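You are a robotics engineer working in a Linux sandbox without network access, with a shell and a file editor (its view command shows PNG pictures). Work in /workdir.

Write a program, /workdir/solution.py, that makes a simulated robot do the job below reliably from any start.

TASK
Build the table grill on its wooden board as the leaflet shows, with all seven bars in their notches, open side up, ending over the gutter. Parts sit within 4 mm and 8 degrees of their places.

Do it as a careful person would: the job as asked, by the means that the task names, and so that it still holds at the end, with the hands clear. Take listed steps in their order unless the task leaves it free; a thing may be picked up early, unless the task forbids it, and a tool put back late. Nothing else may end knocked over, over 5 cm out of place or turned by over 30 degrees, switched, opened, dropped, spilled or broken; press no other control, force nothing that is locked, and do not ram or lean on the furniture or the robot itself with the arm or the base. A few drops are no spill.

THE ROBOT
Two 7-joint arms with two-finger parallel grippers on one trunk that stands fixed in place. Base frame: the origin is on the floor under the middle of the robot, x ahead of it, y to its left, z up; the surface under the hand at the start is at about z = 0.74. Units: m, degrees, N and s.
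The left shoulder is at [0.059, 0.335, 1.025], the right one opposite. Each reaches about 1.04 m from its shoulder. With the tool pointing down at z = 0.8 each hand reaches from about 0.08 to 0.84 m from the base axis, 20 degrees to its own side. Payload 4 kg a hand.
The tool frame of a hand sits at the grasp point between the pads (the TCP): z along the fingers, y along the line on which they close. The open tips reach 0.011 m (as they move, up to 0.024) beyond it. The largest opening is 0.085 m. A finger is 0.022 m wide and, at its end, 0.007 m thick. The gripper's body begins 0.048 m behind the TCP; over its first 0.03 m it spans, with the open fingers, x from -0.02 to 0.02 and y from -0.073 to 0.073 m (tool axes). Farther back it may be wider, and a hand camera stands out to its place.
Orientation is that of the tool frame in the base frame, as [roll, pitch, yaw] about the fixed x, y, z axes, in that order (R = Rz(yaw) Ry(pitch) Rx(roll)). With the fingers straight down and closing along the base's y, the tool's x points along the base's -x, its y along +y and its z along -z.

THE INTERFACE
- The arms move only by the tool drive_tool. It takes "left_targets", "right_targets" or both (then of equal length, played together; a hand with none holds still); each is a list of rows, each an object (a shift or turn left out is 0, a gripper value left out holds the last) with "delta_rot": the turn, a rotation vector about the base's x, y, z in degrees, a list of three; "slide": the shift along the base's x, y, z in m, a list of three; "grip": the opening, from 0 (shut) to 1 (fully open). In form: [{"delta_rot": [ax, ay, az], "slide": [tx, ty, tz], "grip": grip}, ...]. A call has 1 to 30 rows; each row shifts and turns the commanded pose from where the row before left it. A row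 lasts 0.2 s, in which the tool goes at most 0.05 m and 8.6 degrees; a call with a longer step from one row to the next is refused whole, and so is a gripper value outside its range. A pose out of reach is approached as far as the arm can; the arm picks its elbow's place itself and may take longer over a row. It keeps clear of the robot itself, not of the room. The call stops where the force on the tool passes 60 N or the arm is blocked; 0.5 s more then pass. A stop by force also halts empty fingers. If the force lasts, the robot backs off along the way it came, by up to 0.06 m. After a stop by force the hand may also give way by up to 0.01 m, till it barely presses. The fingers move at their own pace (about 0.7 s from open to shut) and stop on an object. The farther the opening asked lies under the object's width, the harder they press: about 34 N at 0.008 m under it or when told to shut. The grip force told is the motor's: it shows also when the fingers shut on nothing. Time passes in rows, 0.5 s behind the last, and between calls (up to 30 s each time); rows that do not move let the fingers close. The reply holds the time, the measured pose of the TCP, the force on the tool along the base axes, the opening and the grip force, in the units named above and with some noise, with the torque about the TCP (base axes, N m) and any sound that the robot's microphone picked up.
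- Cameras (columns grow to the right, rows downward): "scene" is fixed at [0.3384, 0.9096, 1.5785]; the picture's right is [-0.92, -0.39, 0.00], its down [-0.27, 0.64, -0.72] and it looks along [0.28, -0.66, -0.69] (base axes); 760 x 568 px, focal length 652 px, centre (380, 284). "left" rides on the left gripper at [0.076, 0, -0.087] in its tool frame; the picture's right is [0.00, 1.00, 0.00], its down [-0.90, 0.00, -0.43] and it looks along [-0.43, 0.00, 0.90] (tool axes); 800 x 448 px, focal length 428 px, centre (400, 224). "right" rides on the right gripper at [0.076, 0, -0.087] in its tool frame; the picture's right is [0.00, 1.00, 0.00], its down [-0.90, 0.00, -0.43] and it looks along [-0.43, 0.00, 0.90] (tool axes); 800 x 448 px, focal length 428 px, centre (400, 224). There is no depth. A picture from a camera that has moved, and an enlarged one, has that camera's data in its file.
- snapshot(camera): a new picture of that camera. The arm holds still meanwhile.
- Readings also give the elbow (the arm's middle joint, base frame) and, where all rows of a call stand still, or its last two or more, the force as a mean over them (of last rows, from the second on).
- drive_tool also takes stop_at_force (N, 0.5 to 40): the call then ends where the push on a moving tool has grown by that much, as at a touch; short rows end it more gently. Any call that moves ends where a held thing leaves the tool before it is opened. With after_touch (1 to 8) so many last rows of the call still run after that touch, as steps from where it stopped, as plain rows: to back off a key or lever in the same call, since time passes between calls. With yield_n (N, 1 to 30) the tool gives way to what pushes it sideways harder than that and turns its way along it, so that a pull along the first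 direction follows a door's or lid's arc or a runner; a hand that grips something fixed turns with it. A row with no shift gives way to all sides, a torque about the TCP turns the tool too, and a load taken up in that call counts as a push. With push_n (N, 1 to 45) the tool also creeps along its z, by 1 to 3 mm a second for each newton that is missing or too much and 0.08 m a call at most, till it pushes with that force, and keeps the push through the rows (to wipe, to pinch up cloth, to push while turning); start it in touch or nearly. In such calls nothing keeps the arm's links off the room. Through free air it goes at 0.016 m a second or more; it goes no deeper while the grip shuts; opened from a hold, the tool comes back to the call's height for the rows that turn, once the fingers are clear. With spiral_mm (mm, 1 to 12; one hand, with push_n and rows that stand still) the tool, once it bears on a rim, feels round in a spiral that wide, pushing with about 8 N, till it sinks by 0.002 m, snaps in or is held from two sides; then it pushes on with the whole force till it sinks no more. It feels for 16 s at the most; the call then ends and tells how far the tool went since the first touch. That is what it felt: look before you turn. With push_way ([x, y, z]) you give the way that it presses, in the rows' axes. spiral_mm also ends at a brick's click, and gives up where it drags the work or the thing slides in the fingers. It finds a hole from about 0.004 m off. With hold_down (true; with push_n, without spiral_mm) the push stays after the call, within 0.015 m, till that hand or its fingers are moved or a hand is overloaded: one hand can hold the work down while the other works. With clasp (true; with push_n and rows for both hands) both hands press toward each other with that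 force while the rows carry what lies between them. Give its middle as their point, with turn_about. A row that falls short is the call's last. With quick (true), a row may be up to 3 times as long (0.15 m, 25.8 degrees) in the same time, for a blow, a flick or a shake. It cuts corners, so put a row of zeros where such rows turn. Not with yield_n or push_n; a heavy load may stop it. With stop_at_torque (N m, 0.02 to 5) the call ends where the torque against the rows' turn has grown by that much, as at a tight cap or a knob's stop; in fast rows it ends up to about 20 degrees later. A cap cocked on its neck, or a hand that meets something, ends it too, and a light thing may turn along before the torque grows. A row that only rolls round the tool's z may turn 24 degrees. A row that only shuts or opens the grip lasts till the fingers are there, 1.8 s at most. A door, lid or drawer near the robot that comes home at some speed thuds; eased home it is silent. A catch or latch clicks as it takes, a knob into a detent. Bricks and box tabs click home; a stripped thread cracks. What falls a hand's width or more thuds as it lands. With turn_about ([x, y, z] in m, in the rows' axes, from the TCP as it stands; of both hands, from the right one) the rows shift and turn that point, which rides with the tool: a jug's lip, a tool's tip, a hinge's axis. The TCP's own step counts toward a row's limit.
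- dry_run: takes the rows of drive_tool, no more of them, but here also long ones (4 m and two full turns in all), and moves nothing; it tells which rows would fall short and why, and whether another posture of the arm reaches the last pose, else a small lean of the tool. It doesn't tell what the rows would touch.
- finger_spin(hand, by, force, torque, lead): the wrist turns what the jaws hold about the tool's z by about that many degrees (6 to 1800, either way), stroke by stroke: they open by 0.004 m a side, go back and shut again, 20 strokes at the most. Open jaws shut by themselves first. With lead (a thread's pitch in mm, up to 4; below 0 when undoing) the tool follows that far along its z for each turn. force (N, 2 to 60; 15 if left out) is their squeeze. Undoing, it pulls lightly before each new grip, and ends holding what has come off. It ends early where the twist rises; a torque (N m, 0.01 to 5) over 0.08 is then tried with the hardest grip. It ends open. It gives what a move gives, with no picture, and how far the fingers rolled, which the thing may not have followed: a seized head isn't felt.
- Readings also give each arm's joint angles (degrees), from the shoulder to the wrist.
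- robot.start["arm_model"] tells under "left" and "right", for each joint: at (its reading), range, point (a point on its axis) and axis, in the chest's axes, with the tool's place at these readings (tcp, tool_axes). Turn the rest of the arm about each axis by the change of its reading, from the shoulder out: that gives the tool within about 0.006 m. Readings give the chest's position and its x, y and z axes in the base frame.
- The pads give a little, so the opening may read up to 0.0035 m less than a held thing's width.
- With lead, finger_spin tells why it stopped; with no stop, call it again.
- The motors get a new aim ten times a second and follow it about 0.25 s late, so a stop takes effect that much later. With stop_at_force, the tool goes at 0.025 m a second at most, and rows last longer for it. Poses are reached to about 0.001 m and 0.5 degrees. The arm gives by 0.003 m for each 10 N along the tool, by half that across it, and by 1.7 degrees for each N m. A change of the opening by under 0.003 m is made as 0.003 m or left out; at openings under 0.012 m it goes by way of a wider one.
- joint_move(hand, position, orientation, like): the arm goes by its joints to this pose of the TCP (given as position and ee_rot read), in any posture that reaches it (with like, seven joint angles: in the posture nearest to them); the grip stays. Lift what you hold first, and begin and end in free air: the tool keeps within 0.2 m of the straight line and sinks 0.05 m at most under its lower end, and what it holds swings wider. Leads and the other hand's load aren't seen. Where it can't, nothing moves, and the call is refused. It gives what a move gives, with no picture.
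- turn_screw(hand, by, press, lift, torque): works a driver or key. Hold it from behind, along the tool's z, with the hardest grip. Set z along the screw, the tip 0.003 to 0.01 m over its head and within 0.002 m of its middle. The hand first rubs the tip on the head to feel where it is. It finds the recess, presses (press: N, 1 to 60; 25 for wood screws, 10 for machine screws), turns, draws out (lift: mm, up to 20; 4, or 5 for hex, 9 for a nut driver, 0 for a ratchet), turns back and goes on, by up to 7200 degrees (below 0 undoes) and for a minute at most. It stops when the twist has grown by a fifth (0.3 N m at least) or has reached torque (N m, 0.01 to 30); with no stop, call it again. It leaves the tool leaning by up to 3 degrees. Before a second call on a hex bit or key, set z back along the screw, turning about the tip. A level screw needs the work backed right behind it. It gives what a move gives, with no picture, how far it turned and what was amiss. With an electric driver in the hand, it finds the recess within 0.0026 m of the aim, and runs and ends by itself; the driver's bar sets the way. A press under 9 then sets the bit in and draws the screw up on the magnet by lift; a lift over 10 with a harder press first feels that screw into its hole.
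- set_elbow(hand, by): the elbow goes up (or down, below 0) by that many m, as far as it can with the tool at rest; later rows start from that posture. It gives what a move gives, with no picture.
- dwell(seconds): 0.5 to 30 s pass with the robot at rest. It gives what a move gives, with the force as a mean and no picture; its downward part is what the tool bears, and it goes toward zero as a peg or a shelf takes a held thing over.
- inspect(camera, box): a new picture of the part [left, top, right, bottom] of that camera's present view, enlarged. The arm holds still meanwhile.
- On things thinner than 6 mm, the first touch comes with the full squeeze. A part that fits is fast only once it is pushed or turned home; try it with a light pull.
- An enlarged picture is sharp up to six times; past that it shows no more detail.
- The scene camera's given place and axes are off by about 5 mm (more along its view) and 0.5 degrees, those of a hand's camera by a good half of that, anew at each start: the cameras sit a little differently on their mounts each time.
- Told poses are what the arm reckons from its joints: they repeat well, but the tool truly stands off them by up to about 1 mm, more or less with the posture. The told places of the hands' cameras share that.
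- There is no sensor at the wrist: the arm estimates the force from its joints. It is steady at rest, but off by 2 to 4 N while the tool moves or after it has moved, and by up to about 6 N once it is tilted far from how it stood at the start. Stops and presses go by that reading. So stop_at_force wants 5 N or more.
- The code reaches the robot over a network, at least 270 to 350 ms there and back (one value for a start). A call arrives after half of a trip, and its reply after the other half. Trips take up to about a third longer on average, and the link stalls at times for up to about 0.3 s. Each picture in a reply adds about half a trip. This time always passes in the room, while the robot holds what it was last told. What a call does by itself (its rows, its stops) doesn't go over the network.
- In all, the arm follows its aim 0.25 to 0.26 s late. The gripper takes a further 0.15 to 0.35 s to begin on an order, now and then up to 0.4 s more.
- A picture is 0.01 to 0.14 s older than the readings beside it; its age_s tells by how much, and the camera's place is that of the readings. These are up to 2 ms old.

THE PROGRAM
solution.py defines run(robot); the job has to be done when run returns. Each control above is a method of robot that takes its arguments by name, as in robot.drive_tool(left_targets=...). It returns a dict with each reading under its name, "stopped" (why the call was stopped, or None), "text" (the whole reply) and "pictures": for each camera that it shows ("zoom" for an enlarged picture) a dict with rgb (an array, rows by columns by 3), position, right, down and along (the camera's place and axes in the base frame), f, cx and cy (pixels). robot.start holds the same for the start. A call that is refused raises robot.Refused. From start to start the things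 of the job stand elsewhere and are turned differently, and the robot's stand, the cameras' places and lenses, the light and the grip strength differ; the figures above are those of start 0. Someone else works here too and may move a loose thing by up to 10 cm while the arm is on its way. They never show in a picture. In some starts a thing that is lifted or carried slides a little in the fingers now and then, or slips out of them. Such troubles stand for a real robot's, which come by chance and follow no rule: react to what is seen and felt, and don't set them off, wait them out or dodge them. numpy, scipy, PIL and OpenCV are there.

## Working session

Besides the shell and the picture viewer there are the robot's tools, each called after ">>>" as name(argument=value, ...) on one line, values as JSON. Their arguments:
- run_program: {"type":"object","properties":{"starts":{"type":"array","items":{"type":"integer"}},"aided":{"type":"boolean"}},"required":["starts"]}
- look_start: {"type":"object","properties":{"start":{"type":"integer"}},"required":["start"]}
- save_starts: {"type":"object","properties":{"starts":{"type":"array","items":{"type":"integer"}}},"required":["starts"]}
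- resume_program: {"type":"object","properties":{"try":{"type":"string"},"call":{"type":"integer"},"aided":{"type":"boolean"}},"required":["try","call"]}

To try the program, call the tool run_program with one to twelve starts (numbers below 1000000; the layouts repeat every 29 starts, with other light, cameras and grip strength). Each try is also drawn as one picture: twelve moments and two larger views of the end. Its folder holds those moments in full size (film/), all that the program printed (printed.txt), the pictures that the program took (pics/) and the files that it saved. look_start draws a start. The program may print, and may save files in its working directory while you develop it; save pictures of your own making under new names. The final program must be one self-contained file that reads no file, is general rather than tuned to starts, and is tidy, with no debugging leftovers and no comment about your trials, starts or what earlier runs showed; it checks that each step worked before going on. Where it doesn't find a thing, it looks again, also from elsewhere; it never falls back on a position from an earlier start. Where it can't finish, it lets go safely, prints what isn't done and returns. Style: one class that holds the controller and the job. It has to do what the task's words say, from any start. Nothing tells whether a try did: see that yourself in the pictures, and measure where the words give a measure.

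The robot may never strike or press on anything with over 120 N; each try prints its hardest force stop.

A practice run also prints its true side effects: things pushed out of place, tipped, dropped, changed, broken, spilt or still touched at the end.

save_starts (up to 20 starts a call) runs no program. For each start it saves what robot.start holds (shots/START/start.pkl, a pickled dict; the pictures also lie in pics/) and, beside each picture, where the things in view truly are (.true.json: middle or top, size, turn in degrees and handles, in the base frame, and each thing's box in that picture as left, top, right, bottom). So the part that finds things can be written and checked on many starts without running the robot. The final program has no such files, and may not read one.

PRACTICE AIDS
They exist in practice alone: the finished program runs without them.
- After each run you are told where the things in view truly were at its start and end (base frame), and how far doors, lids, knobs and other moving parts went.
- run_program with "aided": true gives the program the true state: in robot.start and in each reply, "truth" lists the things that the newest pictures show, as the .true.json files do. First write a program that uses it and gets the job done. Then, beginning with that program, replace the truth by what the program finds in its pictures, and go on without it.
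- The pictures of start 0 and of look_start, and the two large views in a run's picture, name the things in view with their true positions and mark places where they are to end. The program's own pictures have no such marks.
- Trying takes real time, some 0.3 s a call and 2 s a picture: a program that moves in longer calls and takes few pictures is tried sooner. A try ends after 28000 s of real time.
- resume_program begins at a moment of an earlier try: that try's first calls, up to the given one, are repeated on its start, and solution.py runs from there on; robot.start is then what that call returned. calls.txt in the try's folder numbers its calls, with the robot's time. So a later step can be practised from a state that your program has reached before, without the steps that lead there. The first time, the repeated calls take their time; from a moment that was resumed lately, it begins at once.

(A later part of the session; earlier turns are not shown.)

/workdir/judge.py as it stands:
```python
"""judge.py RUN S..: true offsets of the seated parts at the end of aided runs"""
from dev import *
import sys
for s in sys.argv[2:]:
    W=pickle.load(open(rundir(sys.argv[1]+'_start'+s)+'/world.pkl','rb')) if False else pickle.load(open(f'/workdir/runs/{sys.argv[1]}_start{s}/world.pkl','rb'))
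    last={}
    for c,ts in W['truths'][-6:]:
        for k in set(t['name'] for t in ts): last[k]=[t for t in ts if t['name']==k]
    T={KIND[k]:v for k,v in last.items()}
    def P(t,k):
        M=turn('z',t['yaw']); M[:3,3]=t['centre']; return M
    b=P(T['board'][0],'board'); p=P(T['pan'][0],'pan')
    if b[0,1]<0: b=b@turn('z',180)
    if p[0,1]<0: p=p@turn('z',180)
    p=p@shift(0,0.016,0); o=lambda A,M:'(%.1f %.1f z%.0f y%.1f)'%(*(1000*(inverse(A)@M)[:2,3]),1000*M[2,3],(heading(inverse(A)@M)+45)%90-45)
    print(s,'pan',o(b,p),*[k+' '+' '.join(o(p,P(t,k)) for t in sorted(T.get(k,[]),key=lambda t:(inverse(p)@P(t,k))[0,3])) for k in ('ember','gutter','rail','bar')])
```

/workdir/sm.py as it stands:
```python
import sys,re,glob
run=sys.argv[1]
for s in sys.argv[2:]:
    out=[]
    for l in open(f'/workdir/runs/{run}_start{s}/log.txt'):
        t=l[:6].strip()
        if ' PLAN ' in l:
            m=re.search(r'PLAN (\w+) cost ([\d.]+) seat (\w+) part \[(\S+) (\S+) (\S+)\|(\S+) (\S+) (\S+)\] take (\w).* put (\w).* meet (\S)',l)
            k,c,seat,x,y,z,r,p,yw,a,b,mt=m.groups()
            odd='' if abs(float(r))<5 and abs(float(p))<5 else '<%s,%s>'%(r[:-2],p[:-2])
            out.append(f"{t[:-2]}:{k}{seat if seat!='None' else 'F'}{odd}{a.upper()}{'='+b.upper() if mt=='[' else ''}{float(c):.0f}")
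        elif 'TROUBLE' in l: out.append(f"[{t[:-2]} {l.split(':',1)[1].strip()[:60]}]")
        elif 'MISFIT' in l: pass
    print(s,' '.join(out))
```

```bash
cd /workdir; ./py judge.py 022 87 90 93 101; python3 sm.py 022 89 90 96 101 93; ./lg 022 90 1330 1556 170 | grep -E "fit#|HUNT#|MISFIT|TROUBLE"
```

```text
87 pan (0.8 -0.1 z844 y0.0) ember (-0.8 0.1 z819 y0.0) gutter (-2.1 -95.7 z841 y0.0) rail (-0.3 -47.6 z851 y0.0) (0.0 48.5 z851 y0.0) bar (-98.9 -8.4 z868 y0.0) (-66.0 -8.1 z868 y0.0) (-33.1 -7.8 z868 y0.0) (0.1 -9.7 z868 y0.0) (33.3 -8.4 z868 y0.0) (65.8 -9.1 z868 y0.0) (98.7 -8.8 z868 y0.0)
90 pan (-0.3 2.0 z844 y1.0) ember (0.2 -2.0 z819 y-1.0) gutter (-1.4 -95.0 z841 y0.0) rail (-0.6 -48.0 z851 y0.0) (1.1 48.0 z851 y0.0) bar (-98.9 -8.3 z868 y0.0) (-64.9 -7.9 z868 y0.0) (1.1 -9.0 z868 y-1.0) (33.1 -8.6 z868 y-1.0) (66.1 -10.2 z868 y-1.0) (99.1 -9.7 z868 y-1.0)
93 pan (-0.3 -1.0 z844 y0.0) ember (0.3 -0.0 z819 y0.0) gutter (-0.4 -95.0 z841 y0.0) rail (0.1 48.0 z851 y0.0) (0.4 -48.0 z851 y0.0) bar (-98.9 -8.3 z868 y0.0) (-65.9 -7.8 z868 y-1.0) (-32.9 -7.4 z868 y0.0) (0.1 -9.0 z868 y0.0) (33.1 -8.6 z868 y0.0) (66.1 -8.2 z868 y0.0)
101 pan (-1.0 0.0 z844 y0.0) ember (0.0 1.0 z819 y-0.0) gutter (-0.0 -93.0 z841 y0.0) rail (1.0 -48.0 z851 y0.0) (1.0 48.0 z851 y0.0) bar (-98.0 -8.0 z868 y0.0) (-65.0 -8.0 z868 y-1.0) (-32.0 -8.0 z868 y-1.0) (33.0 -8.0 z868 y0.0) (66.0 -9.0 z868 y0.0) (99.0 -8.0 z868 y0.0)
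89 23:leg3R0 85:leg1R0 124:leg2R0 159:leg0R0 204:barFL5 271:pan0L0 318:ember0L1 366:gutter0L4 [403 the fingers are empty] 441:gutter0<-3,-23>L2 [582 the gutter does not go into its seat] 634:gutter0L2 690:rail0R2 [728 the fingers are empty] 769:rail1R1 [821 the fingers are empty] 860:rail1<78,-12>L=R4 [910 stopped in row 11 (left hand): the held thing left the tool;] [915 the fingers are empty] [1000 no rail can be found and reached] [1075 no rail can be found and reached] [1152 no rail can be found and reached] [1227 no rail can be found and reached]
90 23:leg3R0 84:leg1L0 130:leg2R0 173:leg0L0 218:gutterFL2 266:barFR1 317:pan0L1 [361 the fingers are empty] 405:pan0<-5,-2>L0 476:ember0L1 [507 the fingers are empty] 548:gutter0L2 [601 the fingers are empty] 638:gutter0L2 762:rail0R2 860:rail1R0 902:bar0R0 955:bar1R2 1009:bar2R2 1059:bar3R2 1110:bar4R2 1162:bar5R3 1209:bar6R2 [1231 the fingers are empty] 1270:bar6<-56,-0>R=L6 [1357 a bar does not end over the gutter] [1426 a bar does not end over the gutter] [1493 a bar does not end over the gutter]
96 22:leg1L0 85:leg3L0 125:leg0L0 187:leg2L0 230:pan0L0 291:ember0L1 [326 the fingers are empty] 367:ember0L1 427:gutter0L3 [456 the fingers are empty] 496:gutter0<4,13>L7 [538 the hand met something on its way to the gutter] 578:gutter0<-3,12>L6 [610 the hand met something on its way to the gutter] 647:gutter0<2,12>L7 [688 the hand met something on its way to the gutter] 729:gutter0<4,13>L8 [770 the hand met something on its way to the gutter] 810:gutter0<-3,12>L6 [845 the hand met something on its way to the gutter] 886:gutter0<0,12>L7 [919 the hand met something on its way to the gutter] 959:gutter0<5,13>L8 [1003 the hand met something on its way to the gutter]
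101 22:leg1L0 79:leg3R0 125:leg0L0 175:leg2L0 211:pan0L0 285:ember0L1 334:gutter0R5 [377 the fingers are empty] 419:gutter0R3 [465 the gutter is not between the fingers] 507:gutter0<23,-0>R5 575:rail0R2 [605 the fingers are empty] 645:rail1R0 722:bar0L1 775:bar1R2 827:bar2R2 875:bar3R2 924:bar4R2 979:bar5R3 1025:bar6R2
93 21:leg1L0 89:leg3R0 132:leg0L0 174:leg2L0 211:gutterFL7 257:pan0L0 [268 the pan is not where it was] 286:pan0L1 346:ember0L1 388:gutter0L2 431:rail0R4 483:rail1R2 [512 the fingers are empty] 551:bar0L0 611:bar1L3 660:bar2R3 709:bar3R3 755:bar4R2 804:bar5R3 849:bar6R2
1330 fit#104 bar held q 0.62 w 0.52 base 0.56 (-0.5 0 -0.1|-0.6 0.2 0) TRUE(1 0 0 h-1)
1335.3 fit#105 bar held q 0.62 w 0.56 base 0.58 (0.4 -0.1 -0.2|-0.3 0.2 -0.1) TRUE(0 0 0 h0)
1340.6 fit#106 bar held q 0.64 w 0.54 base 0.56 (-0.1 0 0|0 0 0) TRUE(-0 1 -0 h-1)
1340.6 MISFIT bar True [0.7 -0.8 0.3|0.5 0.2 179.8]
1347.5 fit#107 bar free q 0.67 w 0.51 base 0.54 (0.6 -0.4 -0.1|0 -0.3 -0.3) TRUE(-0 0 0 h-1)
1347.5 MISFIT bar True [0.6 -0.4 -0.1|0 -0.3 -0.3]
1357.6 fit#108 bar free q 0.68 w 0.55 base 0.50 (0.2 0.7 0|1.1 -0.1 0.1) TRUE(0 -1 0 h-1)
1357.6 MISFIT bar True [0.2 0.7 0|1.1 -0.1 0.1]
1357.6 fit#109 bar free q 0.65 w 0.22 base 0.47 (0.3 0.3 -1.9|0.3 0 0.1) TRUE(1 -1 2 h-0)
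1357.6 MISFIT bar True [0.3 0.3 -1.9|0.3 0 0.1]
1357.6 TROUBLE in check_bars : a bar does not end over the gutter
1398.3 HUNT#110 bar ev 769 q 0.66 w 0.52 [611 57.2 861.2|2.2 0.2 0.7] TRUE(1 -1 -1 h-1) around [610.12 56.52 837.11] cpu 15.6
1398.3 MISFIT bar True [0.7 0 1.2|2.2 0.2 0]
1426.3 fit#111 bar free q 0.66 w 0.52 base 0.44 (0.1 0.6 -0.1|1.2 -0.1 0.1) TRUE(1 -1 0 h-1)
1426.3 MISFIT bar True [0.1 0.6 -0.1|1.2 -0.1 0.1]
1426.3 fit#112 bar free q 0.65 w 0.21 base 0.46 (0.3 0.3 -2|0.3 0 0.1) TRUE(1 -1 2 h-0)
1426.3 MISFIT bar True [0.3 0.3 -2|0.3 0 0.1]
1426.3 TROUBLE in check_bars : a bar does not end over the gutter
1465.3 HUNT#113 bar ev 683 q 0.61 w 0.48 [611.2 57 860.4|-1.4 -0.1 -179.3] TRUE(1 -1 -0 h-1) around [610.21 56.83 837.15] cpu 14.8
1465.3 MISFIT bar True [0.3 -0.2 0.4|-1.4 -0.1 -179.9]
1493.3 fit#114 bar free q 0.66 w 0.51 base 0.45 (0 0.6 -0.2|1.2 -0.1 0.1) TRUE(0 -1 0 h-0)
1493.3 MISFIT bar True [0 0.6 -0.2|1.2 -0.1 0.1]
1493.3 fit#115 bar free q 0.65 w 0.20 base 0.48 (0.3 0.3 -1.9|0.3 0 0.1) TRUE(2 -1 2 h-0)
1493.3 MISFIT bar True [0.3 0.3 -1.9|0.3 0 0.1]
1493.3 TROUBLE in check_bars : a bar does not end over the gutter
1531.9 HUNT#116 bar ev 1049 q 0.63 w 0.43 [610.9 56.4 860.7|0.4 0.2 0.6] TRUE(1 -0 -1 h-1) around [610.03 56.64 836.95] cpu 15.5
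1531.9 MISFIT bar True [0.7 -0.8 0.7|0.4 0.2 0]
```

```bash
cd /workdir && ./lg 022 96 450 620 230 | grep -E "fit#|HUNT#|MISFIT|TROUBLE|PLAN|STOP|DROP"; echo; ./lg 022 89 396 1010 230 | grep -E "HUNT#|MISFIT|TROUBLE|PLAN|STOP s.*row.*tool|DROP"
```

```text
 451.5 TEST DROP gutter [658.3 115.5 919.4|-0.1 -0.1 -84.3] 10 17
 456.3 TROUBLE in drive : the fingers are empty
 496.6 HUNT#37 gutter ev 294 q 0.73 w 0.43 [656.4 114.6 835.8|4.7 13.2 93.3] TRUE(-2 -1 -1 h4) around [658.75 115.9 789.42] cpu 6.3
 496.6 PLAN gutter cost 7.2 seat 0 part [656.4 114.6 835.8|4.7 13.2 93.3] take left [646 73 880.4|-172.7 -13.2 -86.7] 2.5 7.5 put left [487 80 864.3|180 0 -86.4] 14.5 meet False held [-50 -11.8 33.3|180 0 180] cpu 13.6
 530.5 fit#38 gutter q 0.65 w 0.55 (1.2 -0.7 -0.5|-0.7 1 -0.1) [657.4 113.7 835.4|5.7 13.8 93.5] TRUE(-3 -0 -0 h1)
 538.3 drive l [648.5 72.3 892.6|-173.1 -14.1 -86.9] n8 err (0.8 -0.4 12|-0.3 -0.6 -0.2) w 7.9 F [0.4 1.1 2.2] 10 STOP stopped in row 9 
 538.3 TROUBLE in pick : the hand met something on its way to the gutter
 578.4 HUNT#39 gutter ev 306 q 0.68 w 0.47 [658 114.2 833.9|-3.9 12.2 93.3] TRUE(-2 1 1 h8) around [658.3 116.18 790.68] cpu 6.5
 578.4 PLAN gutter cost 5.7 seat 0 part [658 114.2 833.9|-3.9 12.2 93.3] take left [646.2 72.1 879.1|-176.1 -12.2 -86.7] 2.5 7.5 put left [487.1 79.9 867.3|180 0 -86.2] 9.5 meet False held [-50 -11.8 36.3|180 0 0] cpu 3
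 602.5 fit#40 gutter q 0.70 w 0.60 (1.4 -0.1 -0.5|-0.3 -0.1 0.1) [659.4 114.1 833.4|-4 12.5 93.5] TRUE(-4 1 2 h7)
 610.4 drive l [649 72.6 892.8|-175.4 -13 -86.6] n8 err (1.3 0.5 14|-0.5 -0.6 0.1) w 6.8 F [ 1.2 -0.3 1.5] 10 STOP stopped in row 9 
 610.4 TROUBLE in pick : the hand met something on its way to the gutter

 398.4 TEST DROP gutter [633.1 1.7 993.2|-4.7 -29.7 17.2] 22 43
 403 TROUBLE in drive : the fingers are empty
 441.5 HUNT#33 gutter ev 401 q 0.68 w 0.60 [622.6 -2.1 860.9|-3.1 -23.1 13.2] TRUE(0 -1 3 h3) around [628.37 1.37 808.79] cpu 6.4
 441.5 PLAN gutter cost 2.4 seat 0 part [622.6 -2.1 860.9|-3.1 -23.1 13.2] take left [599.8 -17.6 888.7|177.1 -3.2 12.1] 2.5 15.5 put left [483.2 -2.4 866|-180 20 -89.3] 14.5 meet False held [23.9 -11.7 28.6|180 20 0] cpu 0.6
 497.6 MISFIT gutter False [1.2 0.5 2.7|-0.2 -2.5 0.4]
 514.9 MISFIT gutter False [0.5 -0.1 2.4|-0.3 -2.6 0.5]
 530.9 MISFIT gutter False [4.2 -0.1 3|0.3 -2.9 -0.3]
 546.6 MISFIT gutter False [-3.8 -0.3 -2|-0.4 0.6 -0.1]
 562.6 MISFIT gutter False [1.5 1.2 2.7|0.2 -2.7 0.2]
 577.9 MISFIT gutter False [-0.2 -0.8 8.6|-0.3 0.5 0.7]
 582.2 TROUBLE in place : the gutter does not go into its seat
 634.2 HUNT#53 gutter ev 641 q 0.73 w 0.58 [554.8 272.8 737.9|-2.7 0.1 162.8] TRUE(-1 -0 2 h-2) around [550.36 269.78 740. ] cpu 5.1
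 634.2 PLAN gutter cost 2.1 seat 0 part [554.8 272.8 737.9|-2.7 0.1 162.8] take left [538.6 263.9 772.3|-177.2 19.8 -16.3] 2.5 15.5 put left [483.7 -2.4 866|-180 20 -89.2] 14.5 meet False held [23.9 -11.7 28.6|180 -20 180] cpu 0.3
 683.7 MISFIT gutter True [-0.6 0.3 -0.8|0 -0.3 -179.7]
 690 MISFIT gutter True [0.6 0.6 -0.3|-0.3 0.3 0.3]
 690 PLAN rail cost 2 seat 0 part [708.8 -344.1 748|0 0 97] take right [708.8 -344.1 794.4|180 0 97] 4 24 put right [638.3 -13.1 880.4|180 0 90.9] 8 meet False held [0 0 46.4|180 0 0] cpu 0.9
 723.9 TEST DROP rail [637.7 -12.9 883.7|0.3 -0.1 90.8] 19 19
 728.5 TROUBLE in drive : the fingers are empty
 769.6 HUNT#60 rail ev 220 q 0.57 w 0.52 [637.2 -14 832.1|-0.6 0 -89.1] TRUE(1 -0 1 h-0) around [637.25 -12.25 804.39] cpu 9.3
 769.6 MISFIT rail True [1.1 -1.2 -1.9|-0.6 0 0.1]
 769.6 PLAN rail cost 0.6 seat 1 part [754.9 -338.1 748|0 0 97] take right [756.7 -352.4 782.2|180 -10 -83] 4 24 put right [542.1 0.1 868.2|180 -10 90.8] 16 meet False held [-20.1 0 31.2|180 10 180] cpu 0.1
 817.5 TEST DROP rail [566.7 -68.6 944.3|-2.9 -3.8 -115.5] 29 36
 821.9 TROUBLE in drive : the fingers are empty
 860.7 HUNT#62 rail ev 754 q 0.61 w 0.52 [563.1 -73.2 839.1|78.8 -12.6 -118.9] TRUE(1 0 1 h4) around [568.1 -68.36 810.69] cpu 9
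 860.7 PLAN rail cost 4.5 seat 1 part [563.1 -73.2 839.1|78.8 -12.6 -118.9] take left [562.5 -48.1 860.6|168.8 -12.6 -118.9] 35 55 put right [541 20.8 868.2|-180 10 91] 16 meet [576.5 11.7 932.9|45.7 -7 -12.9] held [16.5 -17.5 22.
 915.6 TROUBLE in drive : the fingers are empty
 956.7 HUNT#64 rail ev 166 q 0.27 w 0.06 [555.8 332.9 742|92.4 0.3 -90] TRUE(31 -336 102 h58) around [595.59 263.52 740. ] cpu 7.6
1000 HUNT#65 rail ev 118 q 0.30 w 0.01 [555.6 378.9 742.6|-2.7 0 90] TRUE(14 -382 83 h30) around [595.59 263.52 740. ] cpu 7
1000 TROUBLE in choose : no rail can be found and reached
```

```bash
cd /workdir && cat mont.py; cat tmp/t23.py; ls runs/022_start96 | grep -E "^f0(37|38|39|40)"; ./py mont.py 022_start96 38 40
```

```text
import sys
from tools import *
d=sorted(glob.glob('/workdir/runs/*'+sys.argv[1]+'*'))[-1]
scale=float(os.environ.get('S',1)); ims=[]
for n in sys.argv[2:]:
    for f in sorted(glob.glob(f'{d}/f{int(n):03d}_*.jpg')): ims.append(np.array(Image.open(f)))
montage(ims,2,'/workdir/tmp/m1.png',scale)
from dev import *
def load_hunt(r,n,p='h'):
    H=SimpleNamespace(**pickle.load(open(rundir(r)+'/%s%03d.pkl'%(p,n),'rb'))); H.views=[undump(d) for d in H.views]; return H
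if __name__=='__main__':
    rows=[]
    for r,n in [a.split(':') for a in sys.argv[1:]]:
        H=load_hunt(r,int(n)); c=middle_of(H.kind,H.result.pose); row=[]
        for v in H.views:
            p=project(v,carry(inverse(v.eye),c)); x0=int(np.clip(p[0]-190,0,420)); y0=int(np.clip(p[1]-150,0,148))
            row.append(gam(v.rgb,.75)[y0:y0+300,x0:x0+380])
        rows.append(np.hstack(row))
    cv2.imwrite('tmp/m1.png',np.vstack(rows)[...,::-1])
f037_0.jpg
f037_1.jpg
f037_2.jpg
f037_3.jpg
f038_0.jpg
f038_1.jpg
f039_0.jpg
f039_1.jpg
f039_2.jpg
f039_3.jpg
f040_0.jpg
f040_1.jpg
```

View /workdir/tmp/m1.png

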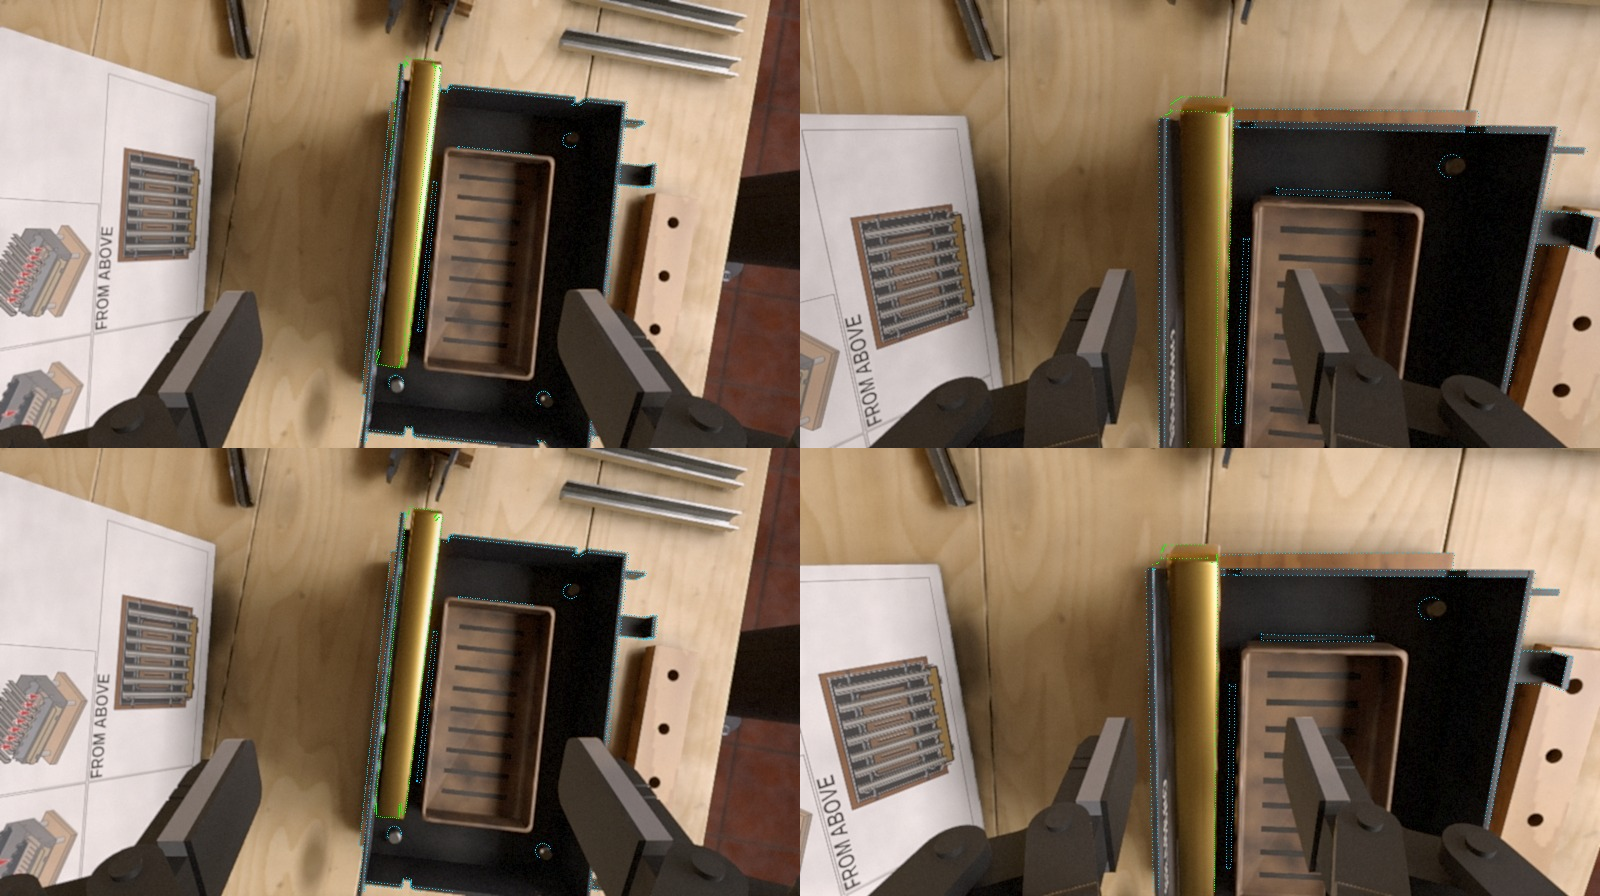

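```bash
cd /workdir && ./py tmp/t23.py 022_start96:37 022_start96:39 022_start89:33 && sed -n 1,214p src/p1_shapes.py
```

```text
# ---------------------------------------------------------------- shapes

def box(x0, x1, y0, y1, z0, z1):
    return np.array(list(itertools.product((x0, x1), (y0, y1), (z0, z1))), float)


def prism(outline, axis, low, high):
    return np.array([np.insert(np.array(point, float), axis, end) for point in outline for end in (low, high)])


def ring(radius, z, x=0.0, y=0.0, count=24):
    angles = np.arange(count) * 2 * np.pi / count
    return np.c_[x + radius * np.cos(angles), y + radius * np.sin(angles), np.full(count, z)]


def lathe(*profile):
    return np.vstack([ring(radius, z) for radius, z in profile])


def mirrored(pieces, axis):
    return pieces + [piece * np.where(np.arange(3) == axis, -1, 1) for piece in pieces]


def tray(length, width, height, wall, radius):
    """An open box with a rounded rim: its four walls, and its floor and round corners."""
    arc = np.linspace(0, np.pi, 9)
    section = np.vstack([[(-wall, 0), (-0.8, 0), (0, 0.8)],
                         np.c_[wall / 2 * (np.cos(arc) - 1), height + wall / 2 * (np.sin(arc) - 1)]])
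    x, y = length / 2 - radius, width / 2 - radius
    corner = np.vstack([np.c_[(x, y) + np.outer(section[:, 0] + radius, (np.cos(a), np.sin(a))), section[:, 1]]
                        for a in arc[:5:2]])
    walls = mirrored([prism(section + (width / 2, 0), 0, -x, x)], 1) + mirrored([prism(section + (length / 2, 0), 1, -y, y)], 0)
    floor = box(wall - length / 2, length / 2 - wall, wall - width / 2, width / 2 - wall, 0, wall)
    return walls, mirrored(mirrored([corner], 0), 1) + [floor]


def faces_and_edges(corners):
    """The planes of a convex piece, and its edges as (start, end, the two faces' normals)."""
    hull = ConvexHull(corners)
    planes = hull.equations
    edges = []
    for i, neighbours in enumerate(hull.neighbors):
        for j in neighbours[neighbours > i]:
            if planes[i, :3] @ planes[j, :3] < 0.9999:
                a, b = corners[np.intersect1d(hull.simplices[i], hull.simplices[j])]
                edges.append((a, b, planes[[i, j], :3]))
    return planes[np.unique(planes.round(5) + 0.0, axis=0, return_index=True)[1]], edges


def depth_outside(planes, points):
    """How far points lie outside the nearest of some convex pieces (below 0 inside)."""
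    flat = np.reshape(points, (-1, 3)).T
    return np.min([(piece[:, :3] @ flat + piece[:, 3:]).max(0) for piece in planes], axis=0).reshape(np.shape(points)[:-1])


def make_shape(pieces, marks=(), pitch=1.5, fillers=()):
    """A shape with points along its edges, from convex pieces, outlines drawn on it (anticlockwise) and
    convex fillers, whose edges don't show."""
    hulls = [faces_and_edges(piece * MM) for piece in pieces]
    pieces = list(pieces) + list(fillers)
    planes = [faces_and_edges(piece * MM)[0] for piece in pieces]
    lines = [(a * MM, b * MM, np.tile(unit(np.cross(mark[1] - mark[0], mark[2] - mark[1])), (2, 1)))
             for mark in marks for a, b in zip(mark, np.roll(mark, 1, 0))]
    points, tangents, normals = [], [], []
    for a, b, pair in [edge for hull in hulls for edge in hull[1]] + lines:
        count = max(1, round(np.linalg.norm(b - a) / (pitch * MM)))
        points.append(a + np.outer((np.arange(count) + 0.5) / count, b - a))
        tangents.append(np.tile(unit(b - a), (count, 1)))
        normals.append(np.tile(pair, (count, 1, 1)))
    edges = np.repeat(np.arange(len(points)), list(map(len, points)))
    points, tangents, normals = map(np.concatenate, (points, tangents, normals))
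    outward = unit(normals.sum(1))
    across = np.cross(tangents, outward)
    angles = (np.arange(24) + 0.37) * np.pi / 12
    probes = points[:, None] + 0.3 * MM * (np.cos(angles)[:, None] * outward[:, None]
                                          + np.sin(angles)[:, None] * across[:, None])
    free = (depth_outside(planes, probes) > 0).sum(1)
    bend = np.einsum("ij,ij->i", normals[:, 0], normals[:, 1])
    drawn, rounded = bend > 0.99999, (bend > 0.9) & (bend <= 0.99999)
    keep = drawn | np.where(rounded, free >= 11, (free > 3) & (np.abs(free - 12) > 1))
    corners = np.vstack(pieces) * MM
    inner = RANDOM.uniform(corners.min(0), corners.max(0), (10000, 3))
    inner = inner[depth_outside(planes, inner) < 0]
    return SimpleNamespace(inner=inner, probes=np.vstack([points[keep][::2], inner[:40]]),
                           planes=planes, pieces=[piece * MM for piece in pieces],
                           hull=corners[ConvexHull(corners).vertices], low=corners.min(0), high=corners.max(0),
                           points=points[keep], edges=edges[keep], tangents=tangents[keep], normals=normals[keep],
                           outward=outward[keep], rounded=rounded[keep], drawn=drawn[keep],
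                           hollow=((free < 12) & ~rounded)[keep])


HOLES = [(x, y) for x in (-105, 105) for y in (-60, 60)]
NOTCHES = [33 * k for k in range(-3, 4)]


def board_shape():
    return make_shape([box(-135, 135, -90, 90, 0, 24)], [ring(5.4, 24, x, y) for x, y in HOLES], 2.0)


def leg_shape():
    pin = lathe((5, 20), (5, 30.8), (3.8, 32))
    return make_shape([lathe((8.5, -20), (9.5, -19), (9.5, 19), (8.5, 20))] + mirrored([pin], 2))


def pan_shape():
    """The fire pan: its back wall lies towards +y, the gutter's hooks towards -y."""
    outer = [(77.5, 38), (50.6, 38), (50.6, 45.5), (52.5, 50), (77.5, 50)]
    inner = [(-45.4, 38), (45.4, 38), (45.4, 45.5), (43.5, 50), (-43.5, 50), (-45.4, 45.5)]
    side = mirrored([prism(outer, 0, 122.5, 125)], 1) + [
        prism(inner, 0, 122.5, 125), box(122.5, 125, -77.5, 77.5, 0, 38), box(87, 90, -30, 30, 3, 8),
        box(70, 86.3, -109.2, -80, 24.3, 26.7), box(70, 86.3, -111.8, -109.2, 24.3, 37.5), box(114.2, 116.6, -99.8, -80, 24, 38)]
    pieces = [box(-122.5, 122.5, -77.5, 77.5, 0, 3), box(-125, 125, 77.5, 80, 0, 79.6), box(-125, 125, -80, -77.5, 0, 50)]
    return make_shape(pieces + mirrored(side, 0) + mirrored([box(-60, 60, 44, 47, 3, 8)], 1),
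                      [ring(6, 3, x, y) for x, y in HOLES], 2.0)


def ember_shape():
    stripes = [np.array([(x - 2, -26, 3), (x + 2, -26, 3), (x + 2, 26, 3), (x - 2, 26, 3)], float)
               for x in 16.5 * np.arange(-4, 5)]
    walls, fillers = tray(170, 84, 24, 3, 5)
    return make_shape(walls, stripes, 2.0, fillers)


def gutter_shape():
    walls, fillers = tray(222, 26, 20, 2.5, 4)
    return make_shape(walls, (), 1.5, fillers)


def tray_solid(length, width, height, wall):
    x, y = length / 2, width / 2
    return make_shape([box(-x, x, -y, y, 0, wall)] + mirrored([box(-x, x, y - wall, y, 0, height)], 1)
                      + mirrored([box(x - wall, x, -y, y, 0, height)], 0), pitch=2.0)


def rail_shape():
    body = prism([(-118, 0), (118, 0), (121, 4), (121, 26), (-121, 26), (-121, 4)], 1, -2, 2)
    teeth = [prism([(x + 4.5, 26), (x + 28.5, 26), (x + 22.5, 35), (x + 10.5, 35)], 1, -2, 2) for x in NOTCHES[:-1]]
    end = [prism([(103.5, 26), (121, 26), (121, 35), (109.5, 35)], 1, -2, 2), box(121, 132, -2, 2, 8, 20)]
    return make_shape([body] + teeth + mirrored(end, 0), pitch=1.2)


def rack_shape(full):
    posts = [box(62, 78, -21, 21, 8, 24)] + mirrored([box(62, 78, 27, 41, 8, 24)], 1)
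    rails = mirrored([piece / MM + (0, 24, 8) for piece in rail_shape().pieces], 1)
    return make_shape([box(-80, 80, -42, 42, 0, 8)] + mirrored(posts, 0) + rails * full, pitch=3.0)


def bar_shape():
    side = [prism([(4, 0), (8, 6), (6, 6.6), (3.2, 2)], 0, -82, 82),
            prism([(8, 6), (8, 16), (6, 16), (6, 6.6)], 0, -82, 82)]
    return make_shape([prism([(-4, 0), (4, 0), (3.2, 2), (-3.2, 2)], 0, -82, 82)] + mirrored(side, 1), pitch=1.2)


SHAPES = dict(board=board_shape(), leg=leg_shape(), pan=pan_shape(), ember=ember_shape(),
              gutter=gutter_shape(), rail=rail_shape(), bar=bar_shape(),
              rack=rack_shape(False), full_rack=rack_shape(True),
              block=make_shape([box(-100, 100, -20, 20, 0, 20)], [ring(5.4, 20, x) for x in (-75, -25, 25, 75)], 2.0),
              leaflet=make_shape([prism([(0, 0), (0, 3), (152, 262), (152, 0)], 0, -215, 215)], pitch=4.0))
SOLIDS = dict(SHAPES, ember=tray_solid(170, 84, 24, 3), gutter=tray_solid(222, 26, 20, 2.5),
              bar=make_shape([SHAPES["bar"].hull / MM]),
              leg=make_shape([np.vstack([ring(radius, z * way, count=8) for way in (-1, 1)])
                              for radius, z in ((9.5, 20), (5, 32))]))


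def middle_of(kind, pose):
    return carry(pose, (SHAPES[kind].low + SHAPES[kind].high) / 2)


def tip_reach(opening):
    """How far (mm) the fingertips lie beyond the TCP at this opening (mm)."""
    return np.sqrt(57.5 ** 2 - (opening / 2 - 5.7) ** 2) - 33


@lru_cache(None)
def gripper_shape(opening, whole=True):
    """The room that a hand (or only its fingers) takes at this opening (mm), in its tool frame."""
    y, tip = opening / 2, tip_reach(opening)
    knuckle = prism([(y + 2, tip - 6), (y + 10, tip - 6), (y + 13, tip - 10), (y + 31.5, tip - 48), (y + 2, tip - 48)],
                    0, -8, 8)
    swing = 0.8 * (1 - opening / 85) - 0.12
    joint = np.array([30.6 + 31.7 * np.cos(swing), -83.6 + 31.7 * np.sin(swing)])
    links = prism([(y + 2, tip - 38), (y + 14, tip - 38), (y + 31.5, tip - 48), joint + (5, 5), joint + (7, -2), joint + (3, -7),
                   (36, -92), (8, -92), (8, -70)], 0, -14, 14)
    inner = prism([(y + 2, tip - 38), (y + 14, tip - 38), (y + 14, tip - 48), (24, -80), (8, -80), (8, -70)], 0, -20, 20)
    body = [box(-36, 36, -42, 42, -100, -70), box(-59, -30, -18, 18, -122, -82), box(36, 98, -24, 24, -116, -82),
            box(30, 78, -46, 46, -200, -134), np.vstack([ring(50, -100, count=8), ring(50, -350, count=8)])]
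    return make_shape(mirrored([box(-11, 11, y, y + 8, tip - 37.5, tip), knuckle, links, inner], 1) + body * whole, pitch=4.0)


@lru_cache(None)
def pads_shape(opening):
    """The two finger pads as the hand's camera sees them, and what hides them in part."""
    y, tip = opening / 2 + 0.1, tip_reach(opening)
    outline = [(11, tip - 37.2)] + [(7 + 4 * np.cos(a), tip - 4 + 4 * np.sin(a)) for a in np.linspace(0, np.pi / 2, 5)]
    plate = prism(outline + [(-x, z) for x, z in outline], 1, y, y + 6.6)
    backs = [np.array([(11, a, tip - 37.2), (11, b, tip - 37.2), (11, b, tip - 4), (11, a, tip - 4)])
             for a, b in ((y + 1.45, y + 6.6), (-y - 6.6, -y - 1.45))]
    cover = [box(-7, 7, y + 1.5, y + 13, tip - 50, tip - 6), box(-20, 20, y + 1, y + 32, tip - 60, tip - 38.5)]
    return make_shape(mirrored([plate], 1), backs, 1.0), make_shape(mirrored(cover, 1), pitch=9.0)


def gap(shape, pose, other, place, most=0.03):
    """About how far two shapes stand apart (below 0 where they overlap), but no more than most."""
    least = most
    for a, b, relative in ((shape, other, inverse(place) @ pose), (other, shape, inverse(pose) @ place)):
        hull = carry(relative, a.hull)
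        if (hull.min(0) > b.high + least).any() or (hull.max(0) < b.low - least).any():
            return least
        points = carry(relative, a.probes)
        points = points[((points > b.low - most) & (points < b.high + most)).all(1)]
        if len(points):
            least = min(least, depth_outside(b.planes, points).min())
    return least
```

View /workdir/tmp/m1.png

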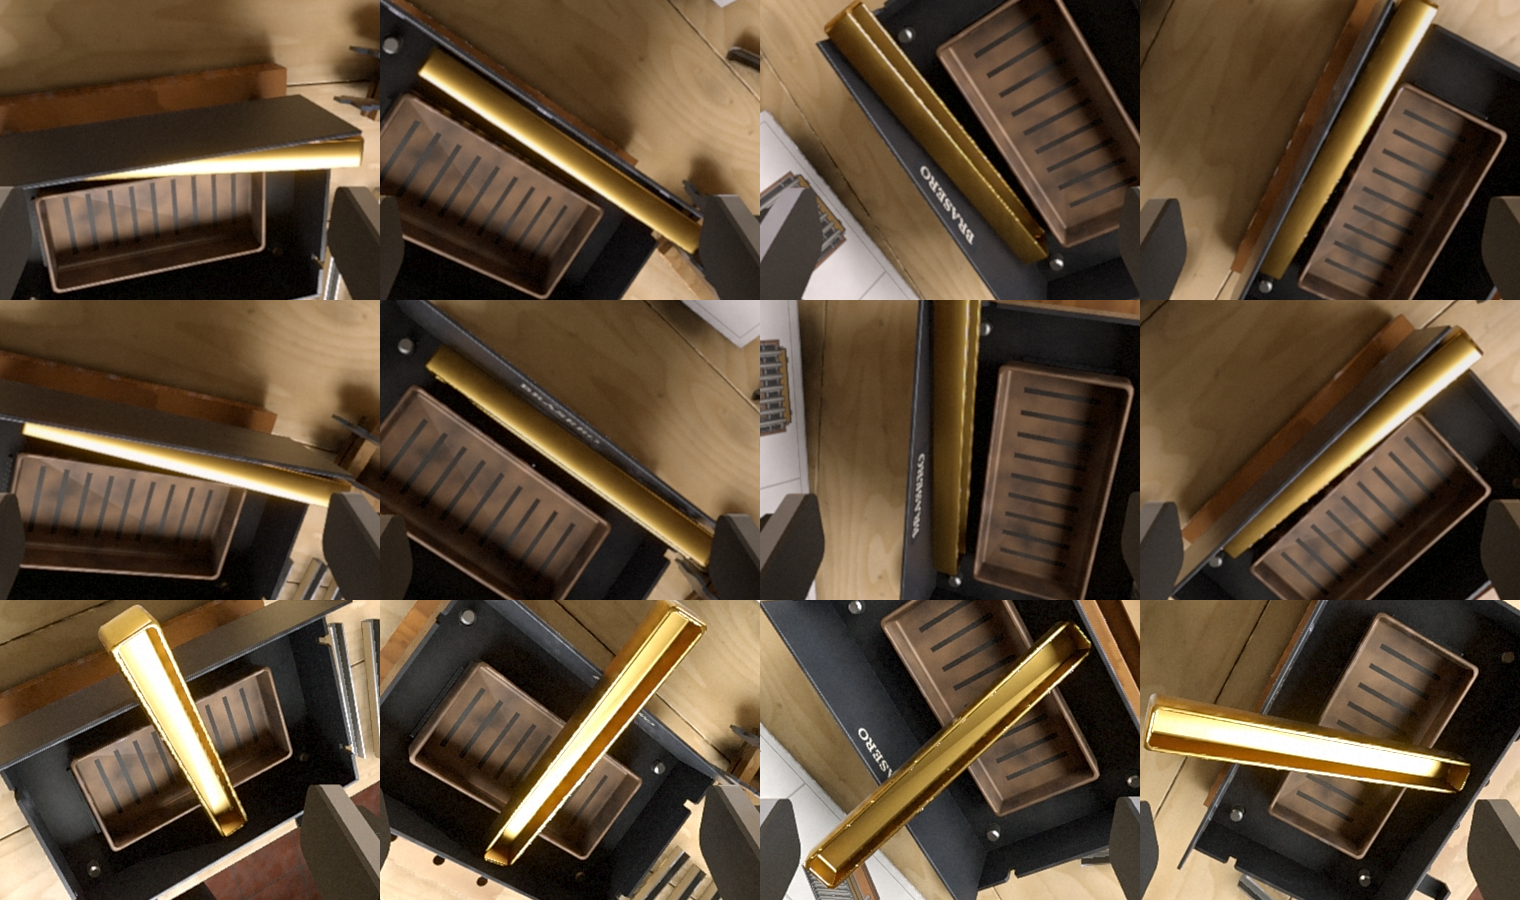

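```bash
cd /workdir && ./lg 022 89 860 960 250 | head -50; ./py tmp/t23.py 022_start89:62 022_start89:64
```

```text
 860.7 drive r [620.8 -128.2 1027.4|-160.7 -9.7 16.3] n16 err (-0.5 -0.5 0|0.2 0.1 -0.3) w 85.1 F [-0.2 -0.1 -0.1] q [ 11 35 3 65 -23 74 15] 
 860.7 HUNT#62 rail ev 754 q 0.61 w 0.52 [563.1 -73.2 839.1|78.8 -12.6 -118.9] TRUE(1 0 1 h4) around [568.1 -68.36 810.69] cpu 9
 860.7 PLAN rail cost 4.5 seat 1 part [563.1 -73.2 839.1|78.8 -12.6 -118.9] take left [562.5 -48.1 860.6|168.8 -12.6 -118.9] 35 55 put right [541 20.8 868.2|-180 10 91] 16 meet [576.5 11.7 932.9|45.7 -7 -12.9] held [16.5 -17.5 22.7|-90 0 0] cpu 0.2
 860.7 PICK
 860.7 PARK
 887.5 drive r [527.6 -358.2 1152.8|-168.7 23.8 -85.5] n16 err (-1.1 0.5 0.7|0.3 -0.1 -0.1) w 85.1 F [2.1 0.6 0.8] q [ -4 18 25 72 -34 94 -61] 
 894 drive l [553.1 -32.5 1041.3|179.6 -25.7 -99.7] n27 err (-0.8 1 0.1|-0.2 0.4 0.1) w 85.1 F [-0.8 -2.3 1.5] q [ 29 37 10 60 -32 80 84] 
 896.9 drive l [562.8 -48 930.5|169.1 -12.4 -119.2] n5 err (0.3 0.1 -0.1|0 -0.3 -0.2) w 55.3 F [ 0.3 -0.7 -0.7] 
 896.9 fit#63 rail q 0.75 w 0.68 (0.9 0.5 0.4|-0.2 -0.5 0) [564.1 -72.8 839.6|79.4 -12.5 -119] TRUE(-0 -0 0 h4)
 898.9 drive l [562.8 -47.9 930.6|169.1 -12.4 -119.2] w 55.3 F [ 0.3 -0.6 -1.1] 
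 901.2 drive l [563 -47.1 901.2|169.5 -12.5 -119.2] n6 err (-0.2 0.4 0.2|0 -0.1 -0.2) w 55.3 F [0.5 0. 0.3] 10 
 904 drive l [563.2 -47.5 860.7|169.4 -12.5 -118.7] n9 err (0 0 -0.3|0 0 0.3) w 55.3 F [ 0.7 -0.5 0. ] 10 q [ 34 62 10 40 -21 90 94] 
 906.1 drive l [563.2 -47.4 861.2|169.4 -12.5 -118.7] w 34.8 F [ 0.4 -0.4 0.3] 
 908 drive l [562.9 -47.8 891.3|169.3 -12.7 -118.8] n4 err (-0.3 -0.4 0.1|-0.1 0.2 -0.1) w 34.8 F [-0.1 -0.9 -2.7] 
 908 HAND_OVER
 910.9 BACK_OFF
 910.9 SET_DOWN
 915.6 TROUBLE in drive : the fingers are empty
 915.6 BACK_OFF
 918.1 drive l [579.9 267.5 855.6|-179.9 0 -15.2] n7 err (0.2 -0.3 0.8|0 -0.1 0) w 0 F [ 0.7 0.2 -0.4] 
 918.1 SURVEY
 922 drive l [589.8 420.7 1054.3|179.9 -0.1 0.1] n8 err (-0.2 0.7 -0.7|-0.1 -0.1 0.1) w 85.1 F [-0.2 0.5 -0.5] 
 922 drive r [588.8 -139.8 1054.2|179.8 0.1 0] n14 err (-1.2 0.2 -0.8|-0.2 0.1 0) w 85.1 F [-0.4 0.1 -0.3] q [ 23 36 8 54 -4 90 -17] 
 925.6 drive l [720.1 419.9 1053.9|-179.9 -31.8 0.3] n5 err (0.1 -0.1 -1.1|0.1 0.2 0.4) w 85.1 F [ 0.3 1.2 -0.7] 
 925.6 drive r [720.3 -119.6 1055.4|-179.9 -32.1 -0.1] n5 err (0.3 0.4 0.4|0.1 -0.1 0) w 85.1 F [ 0.6 1.1 -0.2] 
 930.2 drive l [720.3 139.6 1055.3|179.7 -32.2 0.1] n8 err (0.3 -0.4 0.3|-0.3 -0.2 -0.1) w 85.1 F [ 0.7 1.6 -1.4] 
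 930.2 drive r [720.2 -420.1 1055.1|-179.8 -32.1 -0.2] n9 err (0.2 -0.1 0.1|0.2 -0.1 -0.1) w 85.1 F [ 0.3 1.4 -0.5] q [ -9 28 2 76 -10 44 16] 
 933.9 drive l [589.9 140.4 1055.7|179.9 0.1 -0.2] n5 err (-0.1 0.4 0.7|-0.1 0.1 -0.2) w 85.1 F [ 0.3 0.6 -1.4] 
 933.9 drive r [590.2 -420.2 1056|179.9 -0.1 0.3] n5 err (0.2 -0.2 1|-0.1 -0.1 0.3) w 85.1 F [-0.2 1.4 0.7] 
 933.9 HUNT
 933.9 PARK
 939.7 drive r [529.3 -358.9 1152.5|-168.9 23.9 -85.6] n14 err (0.7 0.1 0.4|0.4 0 -0.1) w 85.1 F [1.2 0.5 0.4] q [-10 18 17 71 -31 93 -64] 
 942.7 drive l [579 332.4 959.5|167.5 -4.7 61.1] n9 err (0.1 0 -0.3|0 0.1 0.1) w 85.1 F [0.7 1.5 0. ] q [ 35 32 57 96 -38 58 -27] 
 945.8 drive l [530.5 218.7 957.4|177.3 -37.2 41.7] n6 err (-0.6 -1.2 0|0 0 0.1) w 85.1 F [ 0.9 3.6 -2.9] 
 950.1 drive l [530.9 219 957|177.3 -37.1 41.7] w 85.1 F [ 1.2 2.3 -2.5] 
 953.8 drive l [612.9 191.5 958.2|-164 -7.2 -22.4] n10 err (-0.4 0.9 -0.2|-0.2 -0.1 -0.4) w 85.1 F [ 0.4 2.3 -2.1] q [24 34 2 78 17 61 -8] 
 956.7 drive l [647.5 312.7 959.4|167.3 -4.4 1] n5 err (0.6 0.3 -0.4|-0.1 0.3 -0.1) w 85.1 F [-0.6 0.8 -0.4] 
 956.7 HUNT#64 rail ev 166 q 0.27 w 0.06 [555.8 332.9 742|92.4 0.3 -90] TRUE(31 -336 102 h58) around [595.59 263.52 740. ] cpu 7.6
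 956.7 HUNT
 956.7 PARK
```

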